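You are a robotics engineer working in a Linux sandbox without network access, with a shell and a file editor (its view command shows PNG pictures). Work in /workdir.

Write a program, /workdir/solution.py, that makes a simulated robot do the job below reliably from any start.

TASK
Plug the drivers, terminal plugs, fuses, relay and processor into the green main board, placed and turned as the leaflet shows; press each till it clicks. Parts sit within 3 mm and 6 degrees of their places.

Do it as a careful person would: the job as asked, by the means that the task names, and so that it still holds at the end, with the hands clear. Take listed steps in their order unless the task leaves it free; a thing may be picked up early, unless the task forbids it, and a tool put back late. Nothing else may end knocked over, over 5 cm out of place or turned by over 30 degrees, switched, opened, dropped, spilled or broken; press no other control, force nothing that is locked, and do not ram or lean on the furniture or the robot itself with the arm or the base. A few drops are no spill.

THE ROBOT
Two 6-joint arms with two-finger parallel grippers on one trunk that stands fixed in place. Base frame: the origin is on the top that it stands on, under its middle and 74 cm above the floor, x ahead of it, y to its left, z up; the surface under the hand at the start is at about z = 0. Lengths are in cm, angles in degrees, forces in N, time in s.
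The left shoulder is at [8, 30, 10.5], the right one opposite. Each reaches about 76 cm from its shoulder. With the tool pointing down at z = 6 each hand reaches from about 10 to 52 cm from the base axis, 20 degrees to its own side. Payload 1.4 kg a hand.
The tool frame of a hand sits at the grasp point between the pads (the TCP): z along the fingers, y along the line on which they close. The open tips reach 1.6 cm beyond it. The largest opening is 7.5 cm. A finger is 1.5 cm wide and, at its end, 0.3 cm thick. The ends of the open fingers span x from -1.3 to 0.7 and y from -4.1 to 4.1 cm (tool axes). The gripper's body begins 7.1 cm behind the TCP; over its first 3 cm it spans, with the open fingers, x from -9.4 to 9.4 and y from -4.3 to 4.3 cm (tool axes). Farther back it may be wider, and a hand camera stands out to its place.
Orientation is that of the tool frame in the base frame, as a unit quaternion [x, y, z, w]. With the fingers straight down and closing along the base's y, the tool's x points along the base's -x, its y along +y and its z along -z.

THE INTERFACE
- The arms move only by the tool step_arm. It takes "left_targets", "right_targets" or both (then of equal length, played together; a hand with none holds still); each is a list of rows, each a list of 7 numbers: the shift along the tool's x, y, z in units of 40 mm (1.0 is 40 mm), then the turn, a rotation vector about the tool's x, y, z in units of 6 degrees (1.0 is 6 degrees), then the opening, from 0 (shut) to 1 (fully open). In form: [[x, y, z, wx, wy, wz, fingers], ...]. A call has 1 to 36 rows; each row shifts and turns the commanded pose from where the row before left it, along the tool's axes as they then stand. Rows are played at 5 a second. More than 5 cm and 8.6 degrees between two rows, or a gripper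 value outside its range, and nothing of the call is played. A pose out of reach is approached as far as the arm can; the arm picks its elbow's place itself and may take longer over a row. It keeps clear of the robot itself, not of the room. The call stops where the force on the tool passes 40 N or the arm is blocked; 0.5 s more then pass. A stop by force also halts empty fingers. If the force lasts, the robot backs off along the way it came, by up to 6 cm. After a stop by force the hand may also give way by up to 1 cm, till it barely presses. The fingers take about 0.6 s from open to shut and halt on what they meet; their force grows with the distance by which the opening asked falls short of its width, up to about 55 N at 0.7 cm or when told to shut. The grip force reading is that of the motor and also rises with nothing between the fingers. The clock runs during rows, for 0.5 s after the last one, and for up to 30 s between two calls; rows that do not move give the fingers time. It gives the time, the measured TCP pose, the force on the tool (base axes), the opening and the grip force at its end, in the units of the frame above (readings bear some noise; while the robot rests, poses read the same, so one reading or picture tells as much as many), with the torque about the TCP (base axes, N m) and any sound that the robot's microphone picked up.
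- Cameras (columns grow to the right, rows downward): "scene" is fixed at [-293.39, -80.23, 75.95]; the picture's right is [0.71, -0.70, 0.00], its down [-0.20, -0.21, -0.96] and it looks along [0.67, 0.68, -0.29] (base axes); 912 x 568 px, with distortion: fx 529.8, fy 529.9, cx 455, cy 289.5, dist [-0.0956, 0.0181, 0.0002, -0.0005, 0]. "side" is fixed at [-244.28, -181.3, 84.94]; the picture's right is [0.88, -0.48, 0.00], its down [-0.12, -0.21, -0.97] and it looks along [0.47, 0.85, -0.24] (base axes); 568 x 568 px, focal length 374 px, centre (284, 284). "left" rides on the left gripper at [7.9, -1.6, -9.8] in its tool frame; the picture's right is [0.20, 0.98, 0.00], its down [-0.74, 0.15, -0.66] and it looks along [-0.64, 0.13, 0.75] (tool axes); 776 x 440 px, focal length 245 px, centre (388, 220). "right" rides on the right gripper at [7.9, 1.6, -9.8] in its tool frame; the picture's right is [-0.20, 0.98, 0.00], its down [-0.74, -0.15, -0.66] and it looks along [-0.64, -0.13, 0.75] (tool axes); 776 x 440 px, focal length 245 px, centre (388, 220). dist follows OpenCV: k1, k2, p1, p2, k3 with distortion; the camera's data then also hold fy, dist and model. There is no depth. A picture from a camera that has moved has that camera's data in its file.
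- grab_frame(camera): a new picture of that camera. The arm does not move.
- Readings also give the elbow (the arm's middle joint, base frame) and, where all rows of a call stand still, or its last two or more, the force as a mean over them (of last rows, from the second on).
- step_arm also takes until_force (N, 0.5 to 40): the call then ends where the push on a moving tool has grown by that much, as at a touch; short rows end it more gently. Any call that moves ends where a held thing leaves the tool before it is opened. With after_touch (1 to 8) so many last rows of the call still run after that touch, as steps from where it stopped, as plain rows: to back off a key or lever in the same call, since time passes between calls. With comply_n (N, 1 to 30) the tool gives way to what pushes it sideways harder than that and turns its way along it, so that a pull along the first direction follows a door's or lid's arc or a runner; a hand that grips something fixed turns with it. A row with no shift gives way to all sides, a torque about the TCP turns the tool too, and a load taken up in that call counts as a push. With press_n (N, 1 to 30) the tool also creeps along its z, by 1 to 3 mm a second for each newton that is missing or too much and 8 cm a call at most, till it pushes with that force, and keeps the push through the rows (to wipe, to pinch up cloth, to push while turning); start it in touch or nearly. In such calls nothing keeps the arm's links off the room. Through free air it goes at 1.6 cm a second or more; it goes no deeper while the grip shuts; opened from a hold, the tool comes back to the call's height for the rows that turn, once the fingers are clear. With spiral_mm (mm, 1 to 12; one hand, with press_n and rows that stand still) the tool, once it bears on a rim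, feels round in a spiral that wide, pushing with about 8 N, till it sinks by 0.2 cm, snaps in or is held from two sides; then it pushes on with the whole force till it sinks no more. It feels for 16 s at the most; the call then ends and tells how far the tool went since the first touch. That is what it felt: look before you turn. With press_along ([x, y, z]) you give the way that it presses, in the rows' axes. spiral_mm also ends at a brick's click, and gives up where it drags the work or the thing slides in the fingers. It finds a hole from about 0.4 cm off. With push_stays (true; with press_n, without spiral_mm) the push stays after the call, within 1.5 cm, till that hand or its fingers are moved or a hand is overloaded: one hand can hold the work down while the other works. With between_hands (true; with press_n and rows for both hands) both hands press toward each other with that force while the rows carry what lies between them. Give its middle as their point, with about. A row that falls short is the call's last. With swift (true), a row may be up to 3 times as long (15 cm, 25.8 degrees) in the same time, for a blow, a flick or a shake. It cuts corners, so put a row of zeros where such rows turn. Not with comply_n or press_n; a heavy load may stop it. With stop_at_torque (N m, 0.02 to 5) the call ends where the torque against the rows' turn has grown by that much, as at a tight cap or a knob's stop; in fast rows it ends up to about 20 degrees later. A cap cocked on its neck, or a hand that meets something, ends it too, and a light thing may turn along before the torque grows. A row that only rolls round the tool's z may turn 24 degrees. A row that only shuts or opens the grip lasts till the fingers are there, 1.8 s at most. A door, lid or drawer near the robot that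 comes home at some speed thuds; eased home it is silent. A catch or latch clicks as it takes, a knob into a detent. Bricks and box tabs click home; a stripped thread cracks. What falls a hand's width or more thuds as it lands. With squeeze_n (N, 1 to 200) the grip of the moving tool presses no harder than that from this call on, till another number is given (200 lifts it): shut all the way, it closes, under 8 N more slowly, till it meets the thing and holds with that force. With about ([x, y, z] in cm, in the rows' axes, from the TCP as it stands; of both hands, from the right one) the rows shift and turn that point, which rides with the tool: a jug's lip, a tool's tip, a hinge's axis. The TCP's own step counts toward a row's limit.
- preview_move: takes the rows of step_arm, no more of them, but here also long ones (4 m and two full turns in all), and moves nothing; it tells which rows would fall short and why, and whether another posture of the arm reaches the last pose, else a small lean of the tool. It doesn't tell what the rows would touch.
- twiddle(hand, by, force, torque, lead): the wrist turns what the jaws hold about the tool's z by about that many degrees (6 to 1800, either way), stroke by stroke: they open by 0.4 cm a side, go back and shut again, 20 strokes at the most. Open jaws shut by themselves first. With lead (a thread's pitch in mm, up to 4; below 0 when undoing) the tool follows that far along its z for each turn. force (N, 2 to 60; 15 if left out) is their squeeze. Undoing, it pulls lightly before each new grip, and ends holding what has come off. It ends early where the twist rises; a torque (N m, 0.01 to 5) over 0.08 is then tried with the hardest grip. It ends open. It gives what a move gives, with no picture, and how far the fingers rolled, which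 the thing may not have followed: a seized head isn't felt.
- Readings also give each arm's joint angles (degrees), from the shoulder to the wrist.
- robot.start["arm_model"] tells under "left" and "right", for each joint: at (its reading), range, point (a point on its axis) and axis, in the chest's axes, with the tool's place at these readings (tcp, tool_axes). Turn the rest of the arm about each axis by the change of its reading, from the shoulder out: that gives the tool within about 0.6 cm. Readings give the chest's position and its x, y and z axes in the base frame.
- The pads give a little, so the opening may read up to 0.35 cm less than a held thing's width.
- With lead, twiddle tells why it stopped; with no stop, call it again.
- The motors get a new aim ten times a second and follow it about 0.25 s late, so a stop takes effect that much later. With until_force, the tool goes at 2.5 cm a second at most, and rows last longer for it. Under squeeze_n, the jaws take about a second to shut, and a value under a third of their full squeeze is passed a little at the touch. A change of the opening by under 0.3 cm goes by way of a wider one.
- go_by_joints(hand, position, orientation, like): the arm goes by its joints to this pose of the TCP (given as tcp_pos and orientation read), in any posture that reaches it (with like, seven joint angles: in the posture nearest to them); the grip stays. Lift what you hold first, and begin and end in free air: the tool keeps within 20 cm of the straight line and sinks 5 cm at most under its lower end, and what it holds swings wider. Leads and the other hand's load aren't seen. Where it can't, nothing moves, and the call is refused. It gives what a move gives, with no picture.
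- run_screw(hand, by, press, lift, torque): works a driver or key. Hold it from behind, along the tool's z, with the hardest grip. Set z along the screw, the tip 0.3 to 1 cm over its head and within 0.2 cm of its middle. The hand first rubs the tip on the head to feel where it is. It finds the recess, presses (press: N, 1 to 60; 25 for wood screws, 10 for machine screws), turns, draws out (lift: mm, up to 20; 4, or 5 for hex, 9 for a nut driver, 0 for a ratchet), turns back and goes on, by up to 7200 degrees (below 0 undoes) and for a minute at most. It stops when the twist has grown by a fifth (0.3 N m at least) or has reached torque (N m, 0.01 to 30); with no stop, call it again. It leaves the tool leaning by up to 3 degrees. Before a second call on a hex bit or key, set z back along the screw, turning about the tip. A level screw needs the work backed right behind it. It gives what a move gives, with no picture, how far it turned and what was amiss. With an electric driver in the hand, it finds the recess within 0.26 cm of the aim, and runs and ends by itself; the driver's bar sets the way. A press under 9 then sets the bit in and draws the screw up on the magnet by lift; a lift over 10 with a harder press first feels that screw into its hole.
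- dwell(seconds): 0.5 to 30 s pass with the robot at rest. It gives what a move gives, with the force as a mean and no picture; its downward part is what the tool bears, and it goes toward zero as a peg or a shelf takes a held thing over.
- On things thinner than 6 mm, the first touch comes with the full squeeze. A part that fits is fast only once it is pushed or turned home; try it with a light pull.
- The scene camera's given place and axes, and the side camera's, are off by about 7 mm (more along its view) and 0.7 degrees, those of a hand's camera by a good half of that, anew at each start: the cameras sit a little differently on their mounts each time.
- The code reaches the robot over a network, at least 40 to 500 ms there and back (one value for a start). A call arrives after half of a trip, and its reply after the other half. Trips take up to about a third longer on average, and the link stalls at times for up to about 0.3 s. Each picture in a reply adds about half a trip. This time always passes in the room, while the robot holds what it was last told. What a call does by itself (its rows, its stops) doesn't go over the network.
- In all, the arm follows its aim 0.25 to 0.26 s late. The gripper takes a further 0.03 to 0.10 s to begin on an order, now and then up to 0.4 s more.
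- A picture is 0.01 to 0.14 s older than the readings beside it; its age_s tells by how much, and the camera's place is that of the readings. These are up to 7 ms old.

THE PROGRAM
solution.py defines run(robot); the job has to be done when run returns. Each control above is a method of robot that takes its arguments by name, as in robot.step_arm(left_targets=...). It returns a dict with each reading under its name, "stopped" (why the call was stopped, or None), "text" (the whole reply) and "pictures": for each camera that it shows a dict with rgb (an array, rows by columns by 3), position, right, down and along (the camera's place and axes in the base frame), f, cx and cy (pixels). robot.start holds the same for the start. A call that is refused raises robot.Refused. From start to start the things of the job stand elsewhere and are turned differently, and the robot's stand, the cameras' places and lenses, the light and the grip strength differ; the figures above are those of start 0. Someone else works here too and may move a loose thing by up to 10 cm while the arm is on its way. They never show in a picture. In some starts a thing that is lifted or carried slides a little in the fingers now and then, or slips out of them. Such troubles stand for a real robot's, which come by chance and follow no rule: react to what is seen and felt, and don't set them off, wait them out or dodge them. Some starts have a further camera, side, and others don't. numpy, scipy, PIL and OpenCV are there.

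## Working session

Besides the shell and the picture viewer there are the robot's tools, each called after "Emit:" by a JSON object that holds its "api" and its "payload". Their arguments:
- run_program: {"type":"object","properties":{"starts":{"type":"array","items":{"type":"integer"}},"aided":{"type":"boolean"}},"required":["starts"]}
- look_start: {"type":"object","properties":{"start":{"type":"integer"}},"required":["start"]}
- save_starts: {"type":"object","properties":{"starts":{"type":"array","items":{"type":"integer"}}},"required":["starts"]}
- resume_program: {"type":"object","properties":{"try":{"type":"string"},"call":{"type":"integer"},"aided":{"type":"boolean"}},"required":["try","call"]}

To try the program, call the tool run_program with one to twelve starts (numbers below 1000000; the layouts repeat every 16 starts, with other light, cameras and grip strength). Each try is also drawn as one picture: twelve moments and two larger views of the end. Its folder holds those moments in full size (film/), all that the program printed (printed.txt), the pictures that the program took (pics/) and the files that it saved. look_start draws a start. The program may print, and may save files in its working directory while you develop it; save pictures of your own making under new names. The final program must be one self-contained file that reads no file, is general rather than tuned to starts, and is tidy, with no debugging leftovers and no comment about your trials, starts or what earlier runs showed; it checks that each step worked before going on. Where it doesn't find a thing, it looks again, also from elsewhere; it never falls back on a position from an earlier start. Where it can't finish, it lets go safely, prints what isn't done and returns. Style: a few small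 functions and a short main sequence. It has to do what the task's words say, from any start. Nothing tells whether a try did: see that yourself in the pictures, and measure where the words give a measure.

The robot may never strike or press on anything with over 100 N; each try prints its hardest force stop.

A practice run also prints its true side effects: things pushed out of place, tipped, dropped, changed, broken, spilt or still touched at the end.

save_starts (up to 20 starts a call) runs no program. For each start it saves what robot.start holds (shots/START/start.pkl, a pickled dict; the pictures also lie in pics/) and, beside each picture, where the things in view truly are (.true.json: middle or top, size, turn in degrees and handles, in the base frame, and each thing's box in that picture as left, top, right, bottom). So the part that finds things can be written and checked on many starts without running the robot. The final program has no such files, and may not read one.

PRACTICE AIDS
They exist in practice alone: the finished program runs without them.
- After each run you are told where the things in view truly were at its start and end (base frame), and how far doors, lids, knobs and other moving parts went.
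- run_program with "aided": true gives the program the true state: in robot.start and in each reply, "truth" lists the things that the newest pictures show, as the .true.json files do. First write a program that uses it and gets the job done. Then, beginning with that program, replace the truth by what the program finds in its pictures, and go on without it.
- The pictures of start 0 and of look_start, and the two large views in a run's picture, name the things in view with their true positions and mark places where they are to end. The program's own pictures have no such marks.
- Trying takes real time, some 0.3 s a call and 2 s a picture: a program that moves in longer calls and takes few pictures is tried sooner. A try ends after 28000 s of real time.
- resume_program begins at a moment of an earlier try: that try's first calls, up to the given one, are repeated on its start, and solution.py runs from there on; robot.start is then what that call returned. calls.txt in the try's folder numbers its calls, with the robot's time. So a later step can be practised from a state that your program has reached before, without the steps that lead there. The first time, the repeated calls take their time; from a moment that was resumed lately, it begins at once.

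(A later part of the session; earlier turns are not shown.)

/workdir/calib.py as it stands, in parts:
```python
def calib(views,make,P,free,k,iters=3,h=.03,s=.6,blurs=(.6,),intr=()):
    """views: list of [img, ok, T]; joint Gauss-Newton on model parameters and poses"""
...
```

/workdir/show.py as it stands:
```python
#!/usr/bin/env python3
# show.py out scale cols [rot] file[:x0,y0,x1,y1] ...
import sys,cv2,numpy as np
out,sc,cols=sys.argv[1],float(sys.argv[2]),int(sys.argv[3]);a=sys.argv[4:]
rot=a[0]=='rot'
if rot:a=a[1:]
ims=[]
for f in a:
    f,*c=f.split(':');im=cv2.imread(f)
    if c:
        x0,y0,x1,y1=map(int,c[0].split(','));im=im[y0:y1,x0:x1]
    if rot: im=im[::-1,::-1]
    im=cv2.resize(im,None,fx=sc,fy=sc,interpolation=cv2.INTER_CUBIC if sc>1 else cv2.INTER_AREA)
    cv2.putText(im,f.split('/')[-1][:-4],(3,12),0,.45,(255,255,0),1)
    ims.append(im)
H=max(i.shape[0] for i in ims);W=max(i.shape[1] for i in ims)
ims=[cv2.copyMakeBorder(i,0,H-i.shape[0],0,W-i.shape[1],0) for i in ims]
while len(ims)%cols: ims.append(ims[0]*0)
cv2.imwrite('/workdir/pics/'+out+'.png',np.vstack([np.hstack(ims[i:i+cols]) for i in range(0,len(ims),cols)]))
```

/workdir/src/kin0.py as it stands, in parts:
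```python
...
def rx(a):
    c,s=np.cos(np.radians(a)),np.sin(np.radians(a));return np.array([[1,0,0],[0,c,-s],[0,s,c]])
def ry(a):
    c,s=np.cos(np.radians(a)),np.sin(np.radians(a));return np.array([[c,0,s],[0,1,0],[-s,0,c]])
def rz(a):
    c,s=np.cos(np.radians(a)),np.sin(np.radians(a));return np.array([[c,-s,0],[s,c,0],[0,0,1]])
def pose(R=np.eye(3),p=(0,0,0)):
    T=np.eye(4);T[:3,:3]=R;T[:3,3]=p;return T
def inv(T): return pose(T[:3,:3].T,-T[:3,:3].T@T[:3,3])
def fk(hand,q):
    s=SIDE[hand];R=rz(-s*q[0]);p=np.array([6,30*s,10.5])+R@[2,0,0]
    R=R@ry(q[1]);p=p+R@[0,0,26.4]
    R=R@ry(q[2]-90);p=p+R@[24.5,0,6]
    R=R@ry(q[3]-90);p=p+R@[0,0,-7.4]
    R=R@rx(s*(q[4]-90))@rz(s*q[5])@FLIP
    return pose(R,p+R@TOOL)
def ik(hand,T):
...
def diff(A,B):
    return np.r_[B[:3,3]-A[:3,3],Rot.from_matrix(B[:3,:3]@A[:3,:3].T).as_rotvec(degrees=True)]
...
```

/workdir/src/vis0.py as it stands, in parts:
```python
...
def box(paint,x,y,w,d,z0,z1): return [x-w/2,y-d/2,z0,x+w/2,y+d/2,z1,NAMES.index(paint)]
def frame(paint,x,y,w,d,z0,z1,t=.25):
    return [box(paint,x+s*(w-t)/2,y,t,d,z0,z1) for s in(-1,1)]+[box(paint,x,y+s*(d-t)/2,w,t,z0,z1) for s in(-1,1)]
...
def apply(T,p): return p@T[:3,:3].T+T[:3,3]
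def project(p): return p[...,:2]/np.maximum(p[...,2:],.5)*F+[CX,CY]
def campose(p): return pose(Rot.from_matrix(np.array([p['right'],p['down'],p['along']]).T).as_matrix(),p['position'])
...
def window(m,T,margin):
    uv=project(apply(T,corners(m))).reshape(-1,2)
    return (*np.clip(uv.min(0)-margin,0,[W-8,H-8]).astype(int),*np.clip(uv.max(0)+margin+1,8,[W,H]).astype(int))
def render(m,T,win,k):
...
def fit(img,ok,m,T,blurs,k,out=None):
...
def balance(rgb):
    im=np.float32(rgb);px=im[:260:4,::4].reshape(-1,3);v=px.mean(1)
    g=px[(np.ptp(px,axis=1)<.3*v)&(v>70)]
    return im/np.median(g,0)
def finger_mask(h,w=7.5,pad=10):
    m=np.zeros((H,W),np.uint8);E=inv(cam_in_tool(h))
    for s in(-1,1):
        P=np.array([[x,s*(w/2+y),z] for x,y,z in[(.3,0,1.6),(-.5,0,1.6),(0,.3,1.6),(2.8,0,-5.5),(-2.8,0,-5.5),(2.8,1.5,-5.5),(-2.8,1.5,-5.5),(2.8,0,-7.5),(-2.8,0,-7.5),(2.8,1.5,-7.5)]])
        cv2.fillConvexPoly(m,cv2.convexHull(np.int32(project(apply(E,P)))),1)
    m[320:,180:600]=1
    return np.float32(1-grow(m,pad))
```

```bash
cd /workdir; cat >> src/vis0.py <<'E'
def main_board():
    m=[box('plate',0,0,30,18,0,.6),box('pcb',0,0,28,15,1.64,1.8)]
    for i,c in enumerate('red red blue red blue blue'.split()):
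        x=(i-2.5)*4.4
        m+=[box(c,x,.4,2.94,4.24,1.8,1.81)]+frame('black',x,.4,1.12,3.12,1.8,2.66,.23)+frame('green',x,5.8,2.38,1.18,1.8,2.7,.23)
    for x,c in((-10.8,'yellow'),(-5.4,'orange')): m+=[box(c,x,-4.8,3.84,1.85,1.8,1.81)]+frame('black',x,-4.8,2.9,.7,1.8,2.66,.23)
    m+=frame('black',.8,-4.8,2.3,1.5,1.8,2.66,.23)+frame('black',8.8,-4.8,4.32,1.1,1.8,2.66,.23)
    return np.array(m)
BOARD=main_board()
E
cat > t.py <<'E'
exec(open('src/kin0.py').read());exec(open('src/vis0.py').read())
L=pickle.load(open('runs/005_start15/log.pkl','rb'));R=pickle.load(open('runs/005_start15/logr.pkl','rb'))
import os;os.makedirs('d5',exist_ok=True)
for i,l in enumerate(L+R): cv2.imwrite(f'd5/{i}.png',l['pic']['rgb'][...,::-1])
print([(i,l['tag']) for i,l in enumerate(L+R) if i>57])
B=pose(rz(121),[31.3,30.6,0]);ok=finger_mask('left',pad=14);D=[]
for i,l in enumerate(L):
    if l['tag'] not in('cal','lash','fine'): continue
    c=campose(l['pic']);out=[]
    T=fit(balance(l['pic']['rgb']),ok,BOARD,inv(c)@B,(8,8,6,6,4,4,3,2,1,1,.6),1,out)
    D.append((l['tag'],l['q'],c,B@inv(T)))
    print(i,l['tag'],l['q'],diff(c,B@inv(T)),round(out[-1][1],3))
pickle.dump(D,open('d5/D.pkl','wb'))
E
python3 t.py
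```

```text
[(58, 'part'), (59, 'part'), (60, 'part'), (61, 'part'), (62, 'relay'), (63, 'relay'), (64, 'relay'), (65, 'grip'), (66, 'grip'), (67, 'grip'), (68, 'grip'), (69, 'grip'), (70, 'grip'), (71, 'fing'), (72, 'fing'), (73, 'fing'), (74, 'fing')]
0 cal [-12.7  14.3  96.   85.4  85.5  -5.1] [ 0.26  0.09 -0.76  0.17 -1.   -3.09] 0.081
1 cal [ -1.9  13.3  96.4  79.9 101.3 -15.8] [ 0.46  0.05 -0.54  0.04 -0.24 -2.75] 0.085
2 cal [-15.1   5.6 104.3  77.9 101.3 -16.1] [ 0.38  0.14 -0.54  0.08 -0.29 -3.07] 0.078
3 cal [-24.4   2.5 109.5  69.8  95.   15.3] [-0.04  0.32 -0.56  0.58 -0.27 -3.09] 0.114
4 cal [-29.8  -0.7 111.1  65.1  79.9   4.4] [ 0.08  0.25 -0.58  0.95 -0.5  -2.9 ] 0.104
5 cal [-34.8 -10.6 118.8  58.7  79.3  -0.9] [ 0.09  0.24 -0.54  1.34 -0.42 -2.68] 0.1
6 cal [  9.7  -8.8 118.4  52.1  78.7   3.8] [ 0.45 -0.02 -0.43  1.44 -1.38 -2.23] 0.104
7 cal [ 21.3  -2.8 108.1  64.6  95.6  14. ] [ 0.52  0.02 -0.44  1.25 -0.7  -2.42] 0.107
8 cal [ 21.5  -1.4 113.6  69.5 104.8  -5.3] [ 0.53 -0.1  -0.45  0.64 -0.34 -2.75] 0.103
9 cal [ 14.8  -1.2 113.1  68.1 106.2 -28.1] [ 0.47 -0.27 -0.34  0.57 -0.02 -2.95] 0.111
10 cal [ 15.1   3.9 106.5  68.2  95.8 -37. ] [ 0.43 -0.35 -0.28  0.57 -0.35 -2.79] 0.089
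11 cal [ 13.    2.9 103.6  82.4  90.4 -37.8] [ 0.39 -0.39 -0.55  0.15 -0.97 -3.08] 0.089
12 cal [  5.9  -6.9 116.1  75.2  95.8 -41.1] [ 0.52 -0.3  -0.42  0.27 -0.27 -3.02] 0.091
13 cal [-13.8 -14.1 124.5  59.1  84.9 -44.2] [ 0.55 -0.13 -0.26  0.9  -0.17 -2.84] 0.089
14 cal [-12.9 -22.4 129.2  60.1  89.9 -24.5] [ 0.49  0.08 -0.39  1.06 -0.37 -2.58] 0.085
15 cal [-17.1 -10.1 116.3  59.6  76.  -65.8] [ 0.53 -0.4  -0.15  1.29 -0.33 -2.72] 0.094
16 cal [-34.3 -11.  119.6  75.   70.5 -64.9] [ 0.52 -0.12 -0.39  0.87 -0.83 -2.98] 0.092
17 cal [ -7.2  -8.6 113.5  79.6  77.8 -72.2] [ 0.42 -0.44 -0.29  0.54 -0.97 -2.75] 0.084
18 cal [-16.2  -3.4 110.   78.7  73.1 -84. ] [ 0.46 -0.52 -0.23  0.7  -0.9  -3.06] 0.093
19 cal [  2.3  12.9  92.7  79.2  74.4 -83.7] [ 0.31 -0.62 -0.23  0.43 -1.03 -2.73] 0.096
20 cal [ 34.3  12.5 108.2  66.3 107.2 -78.4] [ 0.09 -0.71 -0.33  0.55  0.04 -2.61] 0.103
21 cal [ 35.5  -7.9 127.   64.8 117.4 -78. ] [ 0.13 -0.65 -0.32  1.    0.28 -2.41] 0.103
22 cal [ 46.    0.2 128.5  57.1 121.7 -67.9] [ 0.15 -0.63 -0.34  1.1   0.13 -2.28] 0.104
23 cal [  25.6    0.5  116.2   69.8  113.8 -110. ] [ 0.25 -0.38 -0.2  -0.    0.88 -1.63] 0.161
24 cal [   5.6   -6.6  114.7   68.7   95.8 -113.3] [-0.01 -0.93 -0.24  1.    0.02 -2.9 ] 0.109
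25 cal [ 26.5 -20.6 122.8  70.7  94.7 -99.2] [-0.21 -0.92 -0.11  1.53 -0.8  -2.29] 0.127
26 cal [ 33.8   5.2 112.8  80.7 115.4 -33.9] [ 0.31 -0.37 -0.59  0.19 -0.04 -2.52] 0.097
27 cal [-16.8  11.8 108.8  77.6  84.8  26. ] [-0.22  0.21 -0.8   0.23 -1.32 -3.25] 0.101
28 cal [-28.7  17.3 102.5  76.6  73.3  32.6] [-0.3   0.07 -0.9   0.55 -1.35 -3.08] 0.114
29 cal [-28.2   2.4 115.9  64.2  77.8  51.5] [-0.35  0.13 -0.73  1.16 -0.62 -2.7 ] 0.11
30 cal [ -8.7  -5.1 120.4  73.  106.   67.2] [-0.31  0.4  -0.44  0.69 -0.39 -2.81] 0.11
31 cal [-15.3 -14.9 116.2  70.5 101.3  82.1] [-0.56  0.11 -0.5   1.45  0.16 -2.83] 0.094
32 cal [-16.   -8.  129.8  65.2  70.2  97. ] [-2.23 -1.26 -0.92  4.53 -6.05 -2.53] 0.153
33 cal [-36.7 -12.7 134.7  53.4  57.4 103.7] [-0.44 -0.65 -0.77  2.01 -0.69 -2.38] 0.098
34 cal [-43.7 -35.3 148.2  48.6  55.9 107.6] [-0.29 -0.48 -0.84  2.19 -0.14 -1.87] 0.093
35 cal [-35.7 -25.1 142.3  59.2  67.9  87. ] [-0.55 -0.23 -0.81  1.76 -0.62 -2.33] 0.075
36 cal [ -3.2  10.8 100.6  62.9  85.9  91.4] [-0.42  0.09 -0.72  1.53 -0.53 -2.6 ] 0.108
37 cal [14.3 12.8 93.4 75.3 92.2 71.1] [-1.9  -0.26  2.14 -2.21 -3.26 -3.19] 0.166
38 cal [ 17.9   7.4  95.6  81.6 112.9  97. ] [-0.23  0.37 -0.3   1.02 -0.01 -2.71] 0.113
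39 cal [-3.3 25.  78.3 78.3 74.2 45.7] [-0.15 -0.11 -0.85  1.27 -1.28 -2.85] 0.085
40 lash [ 0.  17.4 95.2 67.9 89.7  0.1] [ 0.29  0.06 -0.52  0.71 -0.65 -2.68] 0.081
41 lash [ 0.  16.6 96.2 67.  89.7  0.1] [ 0.33  0.06 -0.52  0.72 -0.71 -2.69] 0.081
42 lash [-0.1 16.8 95.7 67.4 89.7 -0.3] [ 0.31  0.06 -0.53  0.74 -0.72 -2.71] 0.083
43 lash [ 0.3 16.8 95.5 67.6 89.7  0.4] [ 0.31 -0.06 -0.51  0.71 -0.66 -2.93] 0.083
44 lash [ 0.2 16.7 95.5 67.8 89.7  0.1] [ 0.31  0.01 -0.5   0.72 -0.65 -2.84] 0.083
45 lash [ 0.1 17.2 96.  67.3 89.7  0.1] [ 0.31 -0.05 -0.54  0.7  -0.69 -2.91] 0.082
46 fine [-0.1 17.2 95.9 67.3 89.7 -0.1] [ 0.33 -0.05 -0.54  0.7  -0.7  -2.95] 0.082
47 fine [-0.2 17.2 95.6 67.4 89.7 -0.2] [ 0.35 -0.03 -0.54  0.7  -0.71 -2.94] 0.082
48 fine [-0.4 17.3 95.6 67.3 89.7 -0.4] [ 0.32 -0.06 -0.54  0.71 -0.65 -2.94] 0.082
49 fine [-0.4 17.3 95.2 67.4 89.7 -0.4] [ 0.29 -0.05 -0.52  0.72 -0.71 -2.94] 0.081
50 fine [-0.5 17.5 94.8 67.5 89.7 -0.5] [ 0.3  -0.05 -0.51  0.72 -0.7  -2.92] 0.08
51 fine [-0.6 17.8 94.4 67.7 89.7 -0.5] [ 0.31 -0.06 -0.51  0.72 -0.71 -2.92] 0.079
52 fine [-0.6 17.8 94.4 67.7 89.7 -0.5] [ 0.31 -0.06 -0.51  0.72 -0.71 -2.93] 0.079
53 fine [-0.5 17.8 94.4 67.7 89.7 -0.5] [ 0.31 -0.01 -0.51  0.73 -0.71 -2.85] 0.079
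54 fine [-0.3 17.7 94.7 67.7 89.7 -0.5] [ 0.33  0.01 -0.51  0.7  -0.7  -2.8 ] 0.08
55 fine [-0.3 17.7 94.8 67.6 89.7 -0.4] [ 0.31  0.05 -0.54  0.72 -0.7  -2.69] 0.082
56 fine [-0.2 17.2 95.5 67.6 89.7 -0.4] [ 0.32  0.05 -0.52  0.71 -0.63 -2.71] 0.082
57 fine [-0.1 16.9 95.9 67.6 89.7 -0.3] [ 0.31  0.07 -0.52  0.71 -0.69 -2.72] 0.083
```

```bash
cd /workdir; cat > km.py <<'E'
exec(open('src/kin0.py').read());exec(open('src/vis0.py').read())
from scipy.optimize import least_squares
D=pickle.load(open('d5/D.pkl','rb'));D5=[d for i,d in enumerate(D) if i not in(23,32,37) and i<42]
L=pickle.load(open('runs/004_start0/log.pkl','rb'));Ts=pickle.load(open('d4/Ts.pkl','rb'));ok=finger_mask('left',pad=14);B=pose(rz(133),[39.7,21.1,0])
D4=[('',L[i]['q'],campose(L[i]['pic']),B@inv(fit(balance(L[i]['pic']['rgb']),ok,BOARD,Ts[i],(2,1,1,.6,.6),1))) for i in Ts]
LL=pickle.load(open('runs/005_start15/log.pkl','rb'))
np.set_printoptions(precision=4)
M=np.mean([inv(fk('left',l['q']))@campose(l['pic']) for l in LL[:46]],0);M=pose(Rot.from_matrix(M[:3,:3]).as_matrix(),M[:3,3]);print(M,Rot.from_matrix(M[:3,:3]).as_euler('ZXY',degrees=True))
R=pickle.load(open('runs/005_start15/logr.pkl','rb'));print(np.mean([inv(fk('right',l['q']))@campose(l['pic']) for l in R],0))
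np.set_printoptions(precision=2)
def levers(q):
    s=1;R=ry(q[1]);p0=np.zeros(3);p1=R@[0,0,26.4];R=R@ry(q[2]-90);p2=p1+R@[24.5,0,6];R=R@ry(q[3]-90);p3=p2+R@[0,0,-7.4];ax=R[:,0]
    R=R@rx(q[4]-90);p4=p3+R@[0,0,-7]
    m=[(.5*(p1),1.4),(.5*(p1+p2),1.0),(.5*(p2+p3),.5),(p4,1.1)]
    t=lambda p,ms,a:sum(w*np.cross(c-p,[0,0,-.0981])@a for c,w in ms)
    y=np.array([0,1,0])
    return np.array([0,t(p0,m,y),t(p1,m[1:],y),t(p2,m[2:],y),t(p3,m[3:],ax),0])
sm=lambda v:pose(Rot.from_rotvec(v[3:],degrees=True).as_matrix(),v[:3])
for D in (D5,D4):
  Q=[ik('left',d[2]@inv(M)) for d in D]
  for name,sig in [('off+mount',[2]*6+[.4]*6+[1e-3]*6+[1e-3]*6),('+sag',[2]*6+[.4]*6+[1]*6+[1e-3]*6),('+base',[2]*6+[.4]*6+[1]*6+[.5]*6)]:
    sig=np.array(sig)
    def err(v): return np.array([diff(d[3],pose(p=[6,30,0])@sm(v[18:])@pose(p=[-6,-30,0])@fk('left',q+v[:6]+v[12:18]*levers(q))@M@sm(v[6:12])) for q,d in zip(Q,D)])
    s=least_squares(lambda v:np.r_[(err(v)/[.04,.04,.04,.1,.1,.1]).ravel(),v/sig],np.zeros(24))
    print(name,'rms',err(s.x).std(0),'\n',s.x.reshape(4,6))
E
python3 km.py; ./show.py a 1 2 rot $(for i in 65 66 67 68 69 70; do echo d5/$i.png; done)
```

```text
[[ 0.2032 -0.7383 -0.6431  7.8582]
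 [ 0.9791  0.1535  0.1331 -1.6242]
 [ 0.0005 -0.6568  0.7541 -9.7911]
 [ 0.      0.      0.      1.    ]] [ 78.2535 -41.0544  -0.0343]
[[-0.2031 -0.7391 -0.6422  7.8988]
 [ 0.9792 -0.1523 -0.1344  1.6589]
 [ 0.0015 -0.6561  0.7547 -9.7639]
 [ 0.      0.      0.      1.    ]]
off+mount rms [0.09 0.07 0.07 0.21 0.19 0.18] 
 [[ 0.84 -0.42  0.83 -0.92  0.92 -1.9 ]
 [-0.23  0.2   0.48 -0.14 -0.3  -0.11]
 [-0.    0.    0.    0.   -0.   -0.  ]
 [-0.   -0.   -0.    0.   -0.   -0.  ]]
+sag rms [0.09 0.07 0.05 0.2  0.15 0.18] 
 [[ 0.83 -0.68  0.68 -0.78  0.93 -1.92]
 [-0.24  0.17  0.52 -0.15 -0.32 -0.12]
 [-0.    0.05  0.01  0.49 -0.23  0.  ]
 [-0.   -0.   -0.    0.   -0.   -0.  ]]
+base rms [0.05 0.06 0.03 0.11 0.11 0.17] 
 [[ 0.37  0.04  0.34 -0.51  1.05 -2.33]
 [-0.27  0.04  0.64 -0.23 -0.31 -0.08]
 [-0.    0.06  0.01  0.61  0.69  0.  ]
 [ 0.11 -0.27  0.02 -0.12 -0.76 -0.02]]
off+mount rms [0.11 0.14 0.15 0.21 0.08 0.14] 
 [[ 0.94 -1.86  4.92 -5.75  1.53  0.27]
 [-0.23  0.81 -0.88  0.43 -0.08 -0.02]
 [ 0.    0.    0.    0.   -0.   -0.  ]
 [-0.    0.   -0.    0.   -0.   -0.  ]]
+sag rms [0.08 0.13 0.07 0.18 0.18 0.14] 
 [[ 0.97 -3.39 -5.41 -3.62  1.54  0.31]
 [-0.25  0.19 -0.1   0.35 -0.13 -0.06]
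 [ 0.    0.11  1.71 -1.7  -0.49  0.  ]
 [-0.    0.   -0.    0.   -0.   -0.  ]]
+base rms [0.03 0.06 0.02 0.08 0.06 0.14] 
 [[-0.09  0.3  -1.11 -2.98  1.03 -0.68]
 [-0.33  0.24 -0.2   0.38 -0.11  0.03]
 [ 0.    0.02  0.37  0.03 -0.03  0.  ]
 [-0.74 -0.31 -0.11  0.16 -1.07  0.01]]
```

View /workdir/pics/a.png

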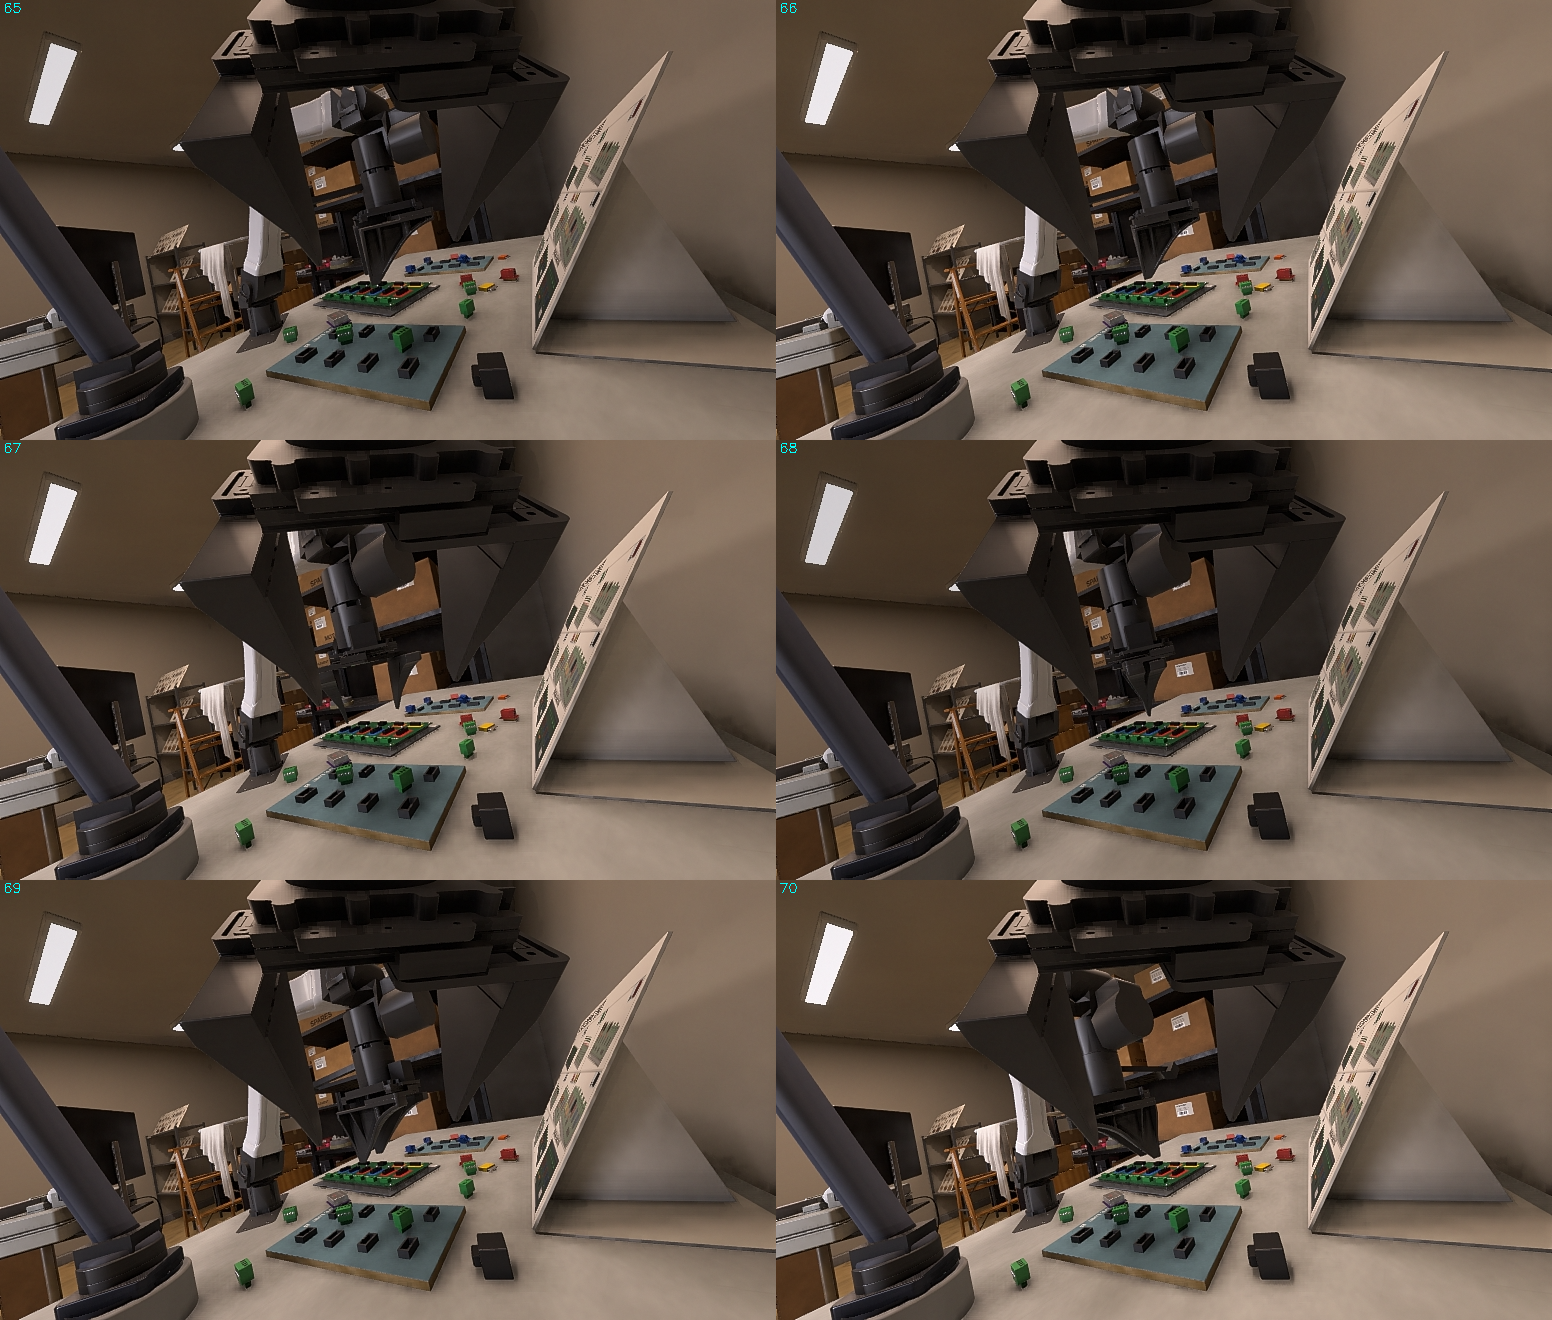

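```bash
cd /workdir
cat > t.py <<'E'
exec(open('src/kin0.py').read());exec(open('src/vis0.py').read())
R=pickle.load(open('runs/005_start15/logr.pkl','rb'));L=pickle.load(open('runs/005_start15/log.pkl','rb'))
ims=[]
def rect(l,ax,off,s=24):
    T=inv(campose(l['pic']))@l['other']
    a,z=np.meshgrid(np.arange(-13*s,13*s)/s,np.arange(-29*s,4*s)/s)
    P=np.stack([a,a*0+off,z] if ax==0 else [a*0+off,a,z],-1)
    uv=np.float32(project(apply(T,P)));im=cv2.remap(l['pic']['rgb'][...,::-1].copy(),uv,None,cv2.INTER_CUBIC)
    im=np.uint8(255*(im/255.)**.5)
    print(inv(T)[:3,3])
    for i in range(-12,13,2):
        for j in range(-28,4,2): cv2.circle(im,((i+13)*s,(j+29)*s),2 if i==0 or j%10==0 else 1,(0,255,255),-1)
    return im
cv2.imwrite('pics/a.png',np.hstack([rect(R[1],0,0),rect(R[2],1,0),rect(R[5],0,0)]))
E
python3 t.py
```

```text
[  4.61 -36.42  -5.43]
[-36.63  -4.94  -5.03]
[-17.35  32.54  -5.37]
```

View /workdir/pics/a.png

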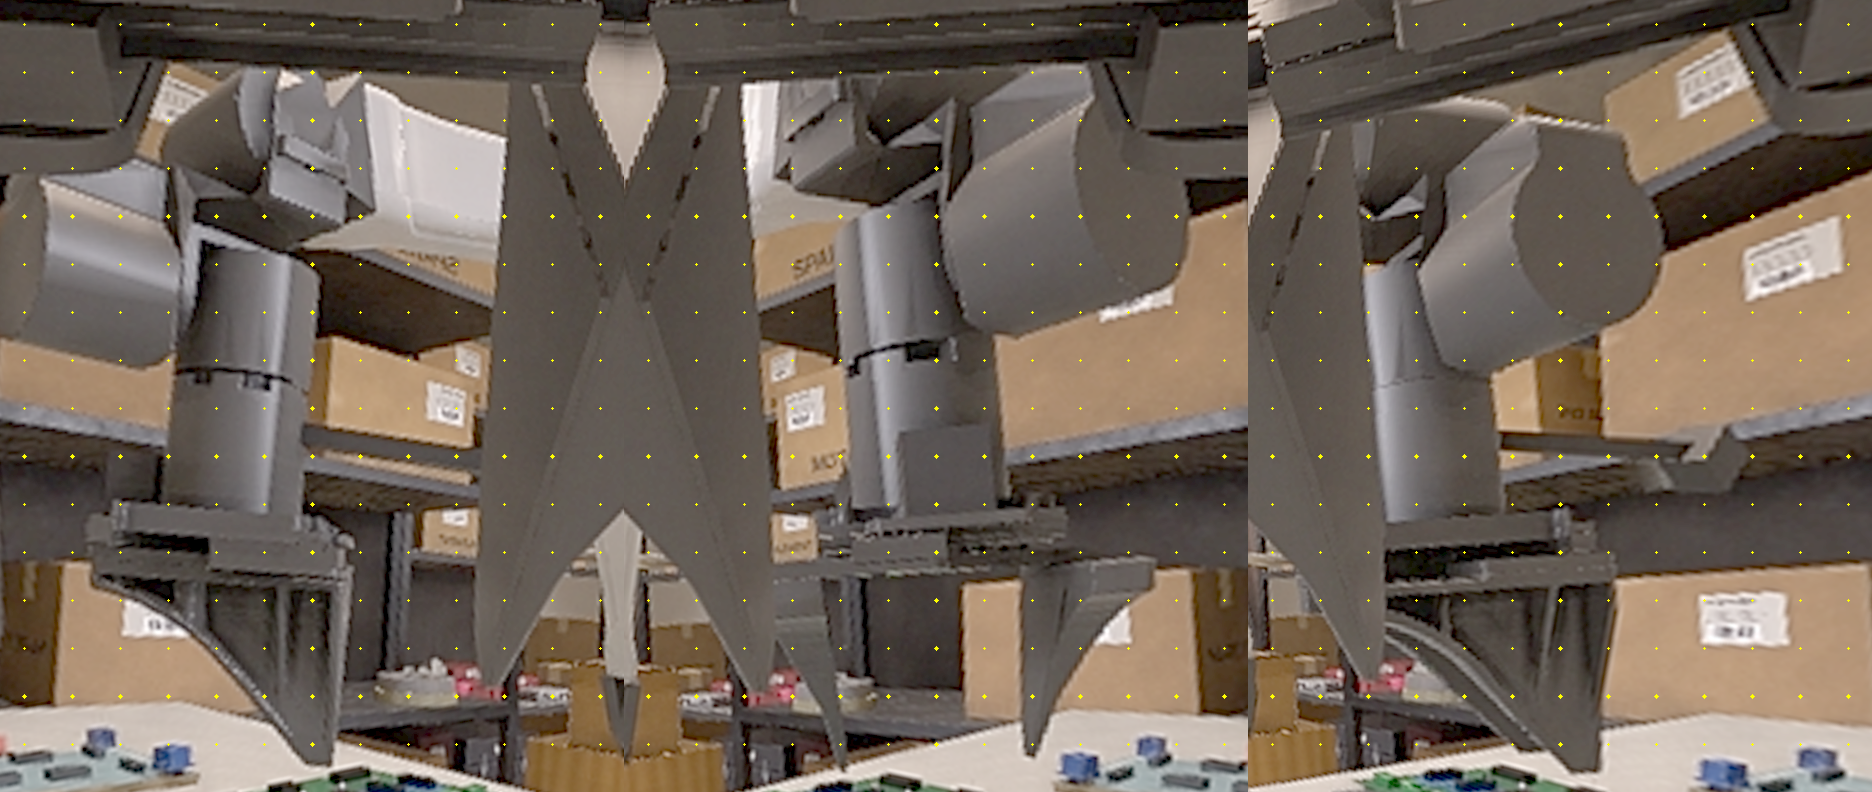

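```bash
cd /workdir
./show.py a 1.6 2 rot $(for i in 58 59 60 61 62 63; do echo d5/$i.png:100,20,676,280; done); ./show.py b 2 4 rot $(for i in 71 72 73 74; do echo d5/$i.png:270,140,520,340; done)
```

```text
(no output)
```

View /workdir/pics/a.png

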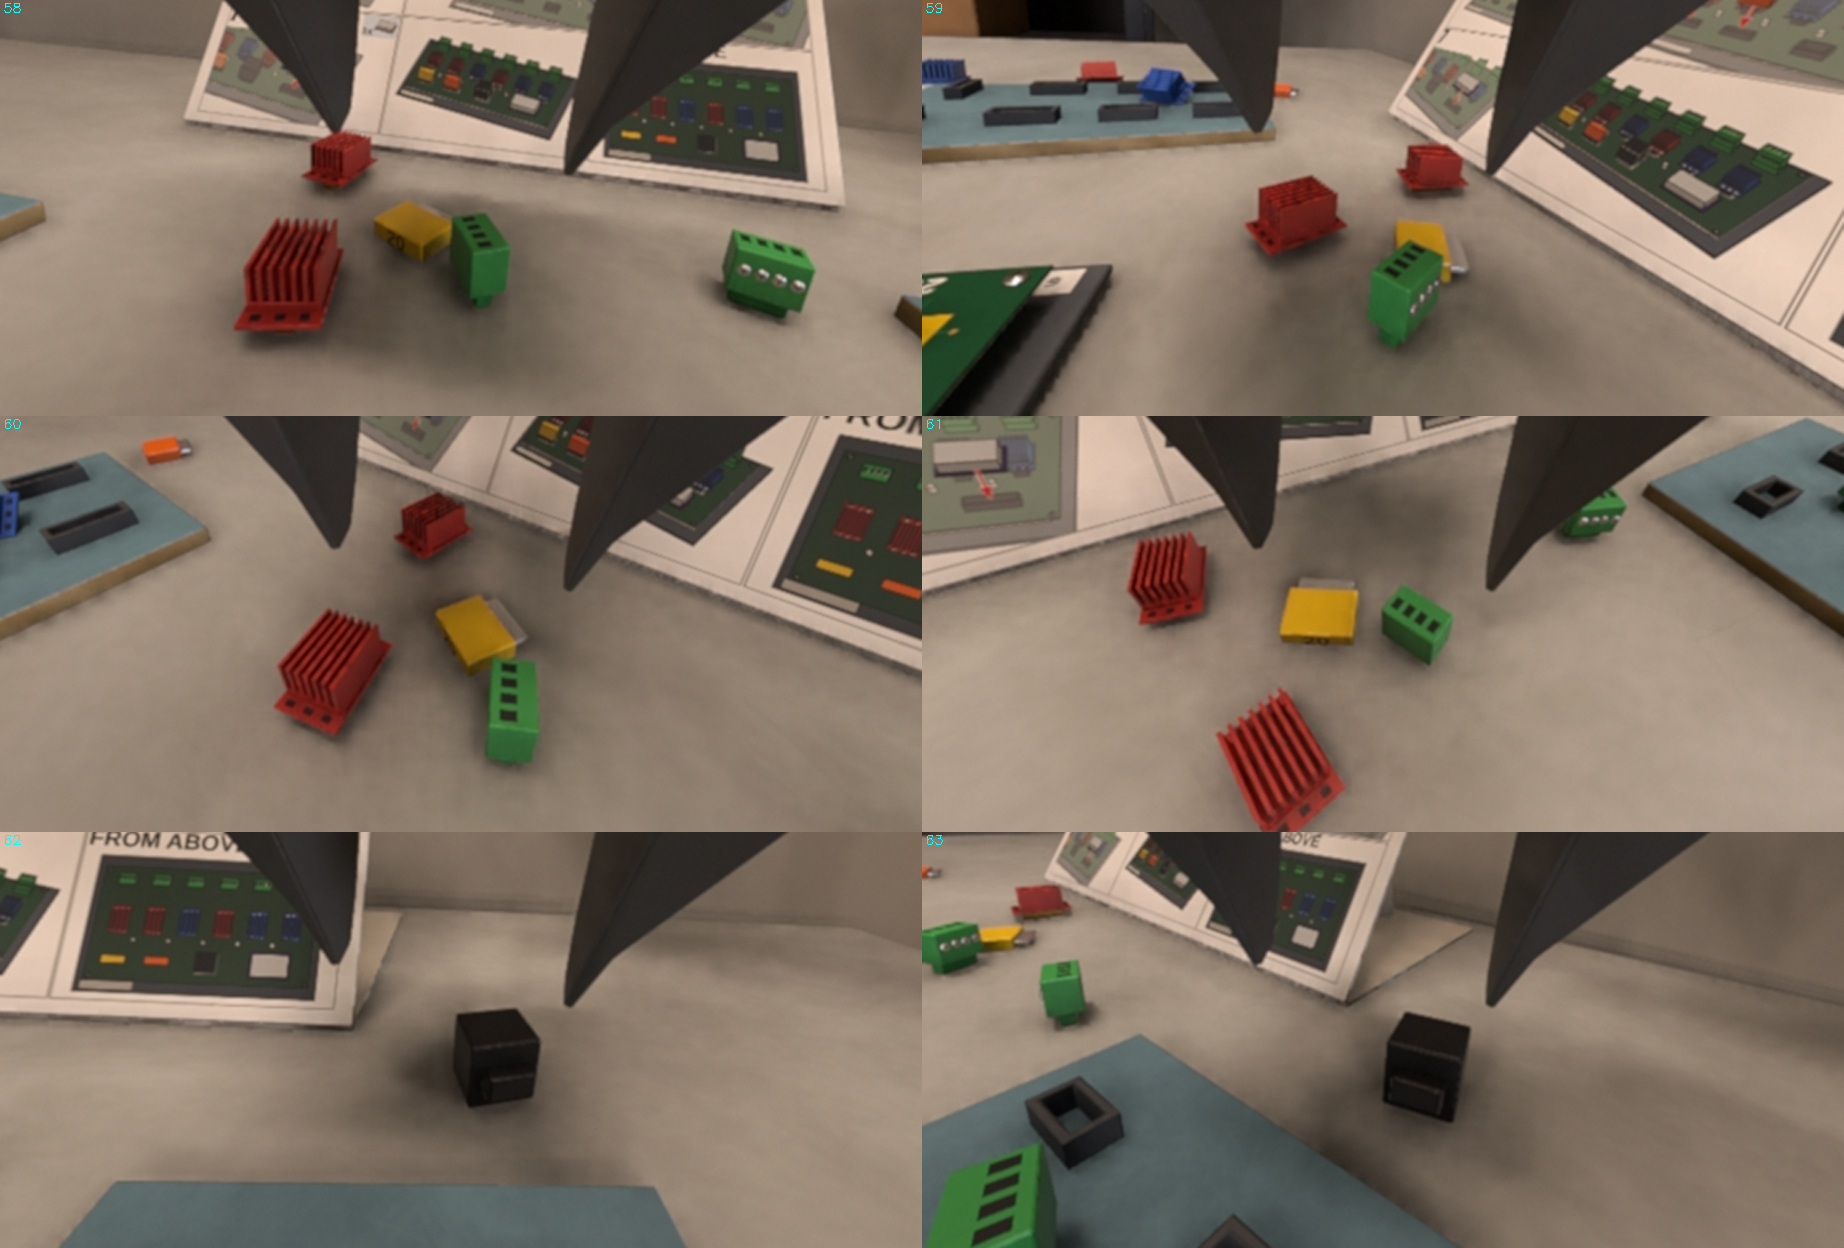

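View /workdir/pics/b.png

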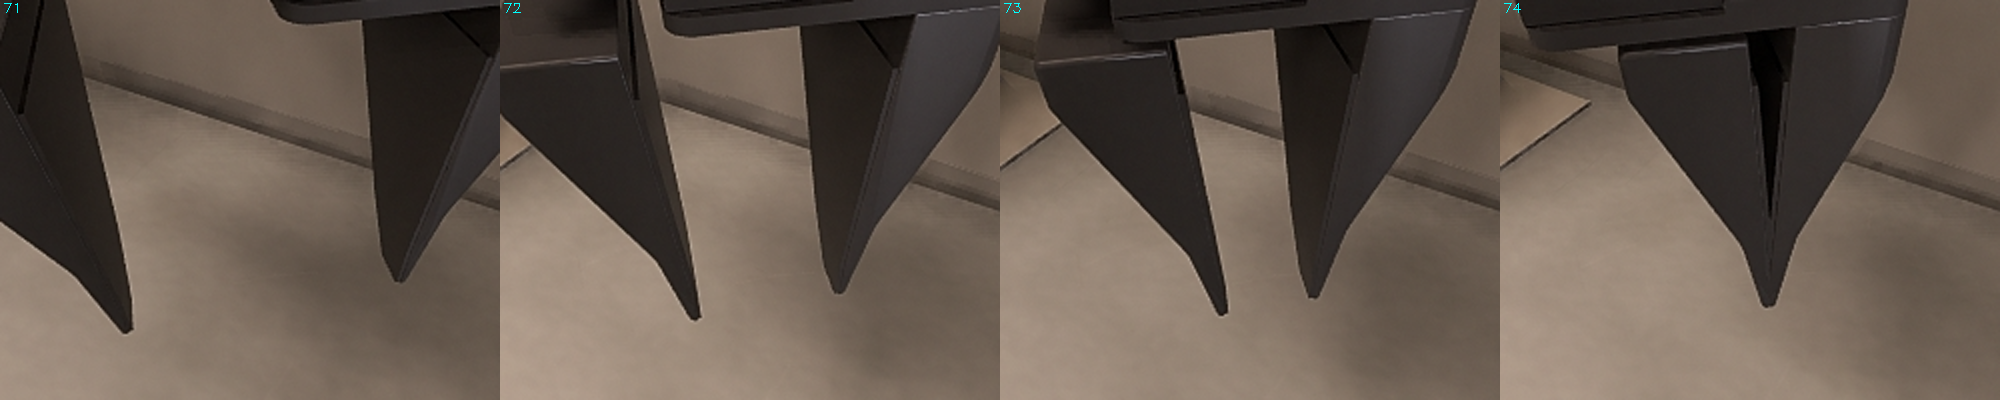

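```bash
cd /workdir; cat > pm.py <<'E'
exec(open('src/kin0.py').read());exec(open('src/vis0.py').read());exec(open('calib.py').read())
from types import SimpleNamespace as NS
L4=pickle.load(open('runs/004_start0/log.pkl','rb'));L5=pickle.load(open('runs/005_start15/log.pkl','rb'));ok=finger_mask('left',pad=12)
def plug(p):
    p=NS(**p);m=[box('green',0,0,p.w,p.d,p.z0,p.z1),box('green',0,0,p.tw,p.td,p.tz,p.z0)]
    for i in range(4):
        x=(i-1.5)*p.pitch;m+=[box('black',x,p.hy,p.hw,p.hd,p.z1,p.z1+.01),box('metal',x,-p.d/2,p.sw,.1,p.sz-p.sw/2,p.sz+p.sw/2)]
    return np.array(m)
def driver(c):
  def f(p):
    p=NS(**p);m=[box(c,0,0,p.w,p.d,p.z0,p.z1),box('gold',0,0,.6,2.6,0,p.z0),box(c,0,0,6*p.pitch+p.t,p.l,p.z1,p.z2)]
    m+=[box(c,i*p.pitch,0,p.t,p.l,p.z2,p.z3 if abs(i)==3 else p.z4) for i in range(-3,4)]
    m+=[box('black',i*p.cx,s*p.cy,.3,.18,p.z1,p.z1+.05) for i in(-1,0,1) for s in(-1,1)]
    return np.array(m)
  return f
def fuse(p):
    p=NS(**p);return np.array([box('yellow',0,0,p.w,p.d,p.z0,p.z1),box('metal',0,0,p.tw,p.td,p.tz,p.z0)])
def relay(p):
    p=NS(**p);return np.array([box('black',0,0,p.w,p.d,p.z0,p.z1),box('black',0,0,p.tw,p.td,p.tz,p.z0),box('white',0,p.y1,p.w1,p.h1,p.z1,p.z1+.01),box('white',0,p.y2,p.w2,p.h1,p.z1,p.z1+.01)])
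def cpu(p):
    p=NS(**p);return np.array([box('purple',0,0,p.w,p.d,p.z0,p.z1),box('gold',0,0,3.8,.6,0,p.z0),box('metal',0,0,p.cw,p.cd,p.z1,p.z2)]+[box('red',0,p.ty-i*p.th,p.tw*(1-i/3.5),p.th,p.z2,p.z2+.01) for i in range(4)])
def start(l,c,R,h): return inv(campose(l['pic']))@pose(R,np.array(c)-R@[0,0,h/2])
def snap(img,m,T):
    best=None
    for sc in(.96,1,1.04):
        T1=T.copy();T1[:3,3]*=sc
        win=window(m,T1,4);d,f=render(m,T1,win,1);C=np.vstack([np.repeat(RGB,3,0),np.ones((1,3),np.float32)*.8]);t=C[f]
        x0,y0=max(win[0]-35,0),max(win[1]-35,0);r=cv2.matchTemplate(img[y0:win[3]+35,x0:win[2]+35],t,cv2.TM_SQDIFF)/t.size
        v,_,(x,y),_=cv2.minMaxLoc(r)
        T1[:2,3]+=np.array([x+x0-win[0],y+y0-win[1]])*T1[2,3]/F
        if best is None or v<best[0]:best=(v,T1)
    return best[1]
jobs={
'plug':(plug,dict(w=2.2,d=1.4,z0=.8,z1=2.6,tw=1.8,td=.6,tz=0,pitch=.51,hy=.1,hw=.3,hd=.45,sw=.35,sz=1.9),['w','z1'],[(L4[i],(16.5,-5.5,1.3),rz(104)) for i in range(39,44)]+[(L5[i],(48.6,12.4,1.3),rz(-18)) for i in range(58,62)]+[(L5[58],(42.4,3.9,1.3),rz(-155))],2.6),
'red':(driver('red'),dict(w=2.4,d=3.6,z0=.8,z1=.96,z2=1.3,z3=2.2,z4=2.45,pitch=.32,t=.12,l=2.6,cx=.7,cy=1.55),['d','z4'],[(L4[i],(43.5,45.5,1.2),rz(-7)) for i in range(24,28)]+[(L5[i],(51.3,17.8,1.2),rz(58)) for i in range(58,62)],2.45),
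'fuse':(fuse,dict(w=2.9,d=.9,z0=.8,z1=2.9,tw=2.4,td=.2,tz=0),['w','z1','td'],[(L5[i],(52.6,12.3,.45),rz(-163)@rx(90)) for i in (60,61)]+[(L4[i],(55.5,11.6,.45),rz(167)@rx(90)) for i in (20,22)],2.9),
'relay':(relay,dict(w=2.8,d=2.8,z0=.8,z1=3.25,tw=1.8,td=1,tz=0,y1=.3,y2=-.3,w1=1.7,w2=2.3,h1=.4),['w','z1'],[(L4[i],(15.8,10,2.62),rz(153)) for i in range(32,36)]+[(L5[i],(34.8,-11.5,1.4),rz(58)@rx(90)) for i in range(62,65)],3.25),
'cpu':(cpu,dict(w=5.2,d=3.4,z0=.8,z1=.96,z2=2.05,cw=4.4,cd=2.8,ty=-.25,th=.2,tw=.75),['w','z2'],[(L4[i],(12,14.4,1.03),rz(-156)) for i in (33,34,36,37,38)],2.05)}
rows=[]
for name,(make,P,fixed,vs,h) in jobs.items():
    V=[]
    for l,c,R in vs:
        img=balance(l['pic']['rgb']);T=snap(img,make(P),start(l,c,R,h));V.append([img,ok,fit(img,ok,make(P),T,(2,2,1,1,1,.6),2)])
    import io,contextlib
    b=io.StringIO()
    with contextlib.redirect_stdout(b): calib(V,make,P,[k for k in P if k not in fixed],3,8,h=.02,blurs=(1,.6,.6))
    print(name,b.getvalue().splitlines()[-1])
    ims=[]
    for img,_,T in V:
        out=[];fit(img,ok,make(P),T,(.6,),3,out);ims.append(np.vstack([cv2.resize(a,(170,130),interpolation=cv2.INTER_CUBIC)[::-1,::-1] for a in out[0][2:4]]))
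    rows.append(np.hstack(ims+[ims[0]*0]*(10-len(ims))))
cv2.imwrite('pics/a.png',np.uint8(np.clip(np.vstack(rows)[...,::-1]*190,0,255)))
E
time python3 pm.py
```

```text
plug 7 1.054 d=1.347 z0=0.881 tw=1.708 td=0.627 tz=0.148 pitch=0.516 hy=0.164 hw=0.288 hd=0.476 sw=0.245 sz=1.927
red 7 3.688 w=2.305 z0=0.796 z1=0.923 z2=1.011 z3=2.413 pitch=0.336 t=0.151 l=2.517 cx=0.704 cy=1.513
fuse 7 1.871 d=0.687 z0=0.911 tw=2.545 tz=0.146
relay 7 0.717 d=2.756 z0=0.809 tw=1.822 td=0.948 tz=0.027 y1=0.276 y2=-0.293 w1=1.650 w2=2.196 h1=0.395
cpu 7 2.644 d=3.346 z0=0.814 z1=1.291 cw=4.375 cd=2.758 ty=-0.300 th=0.207 tw=0.664
real	0m17.835s
user	0m21.297s
sys	0m0.271s
```

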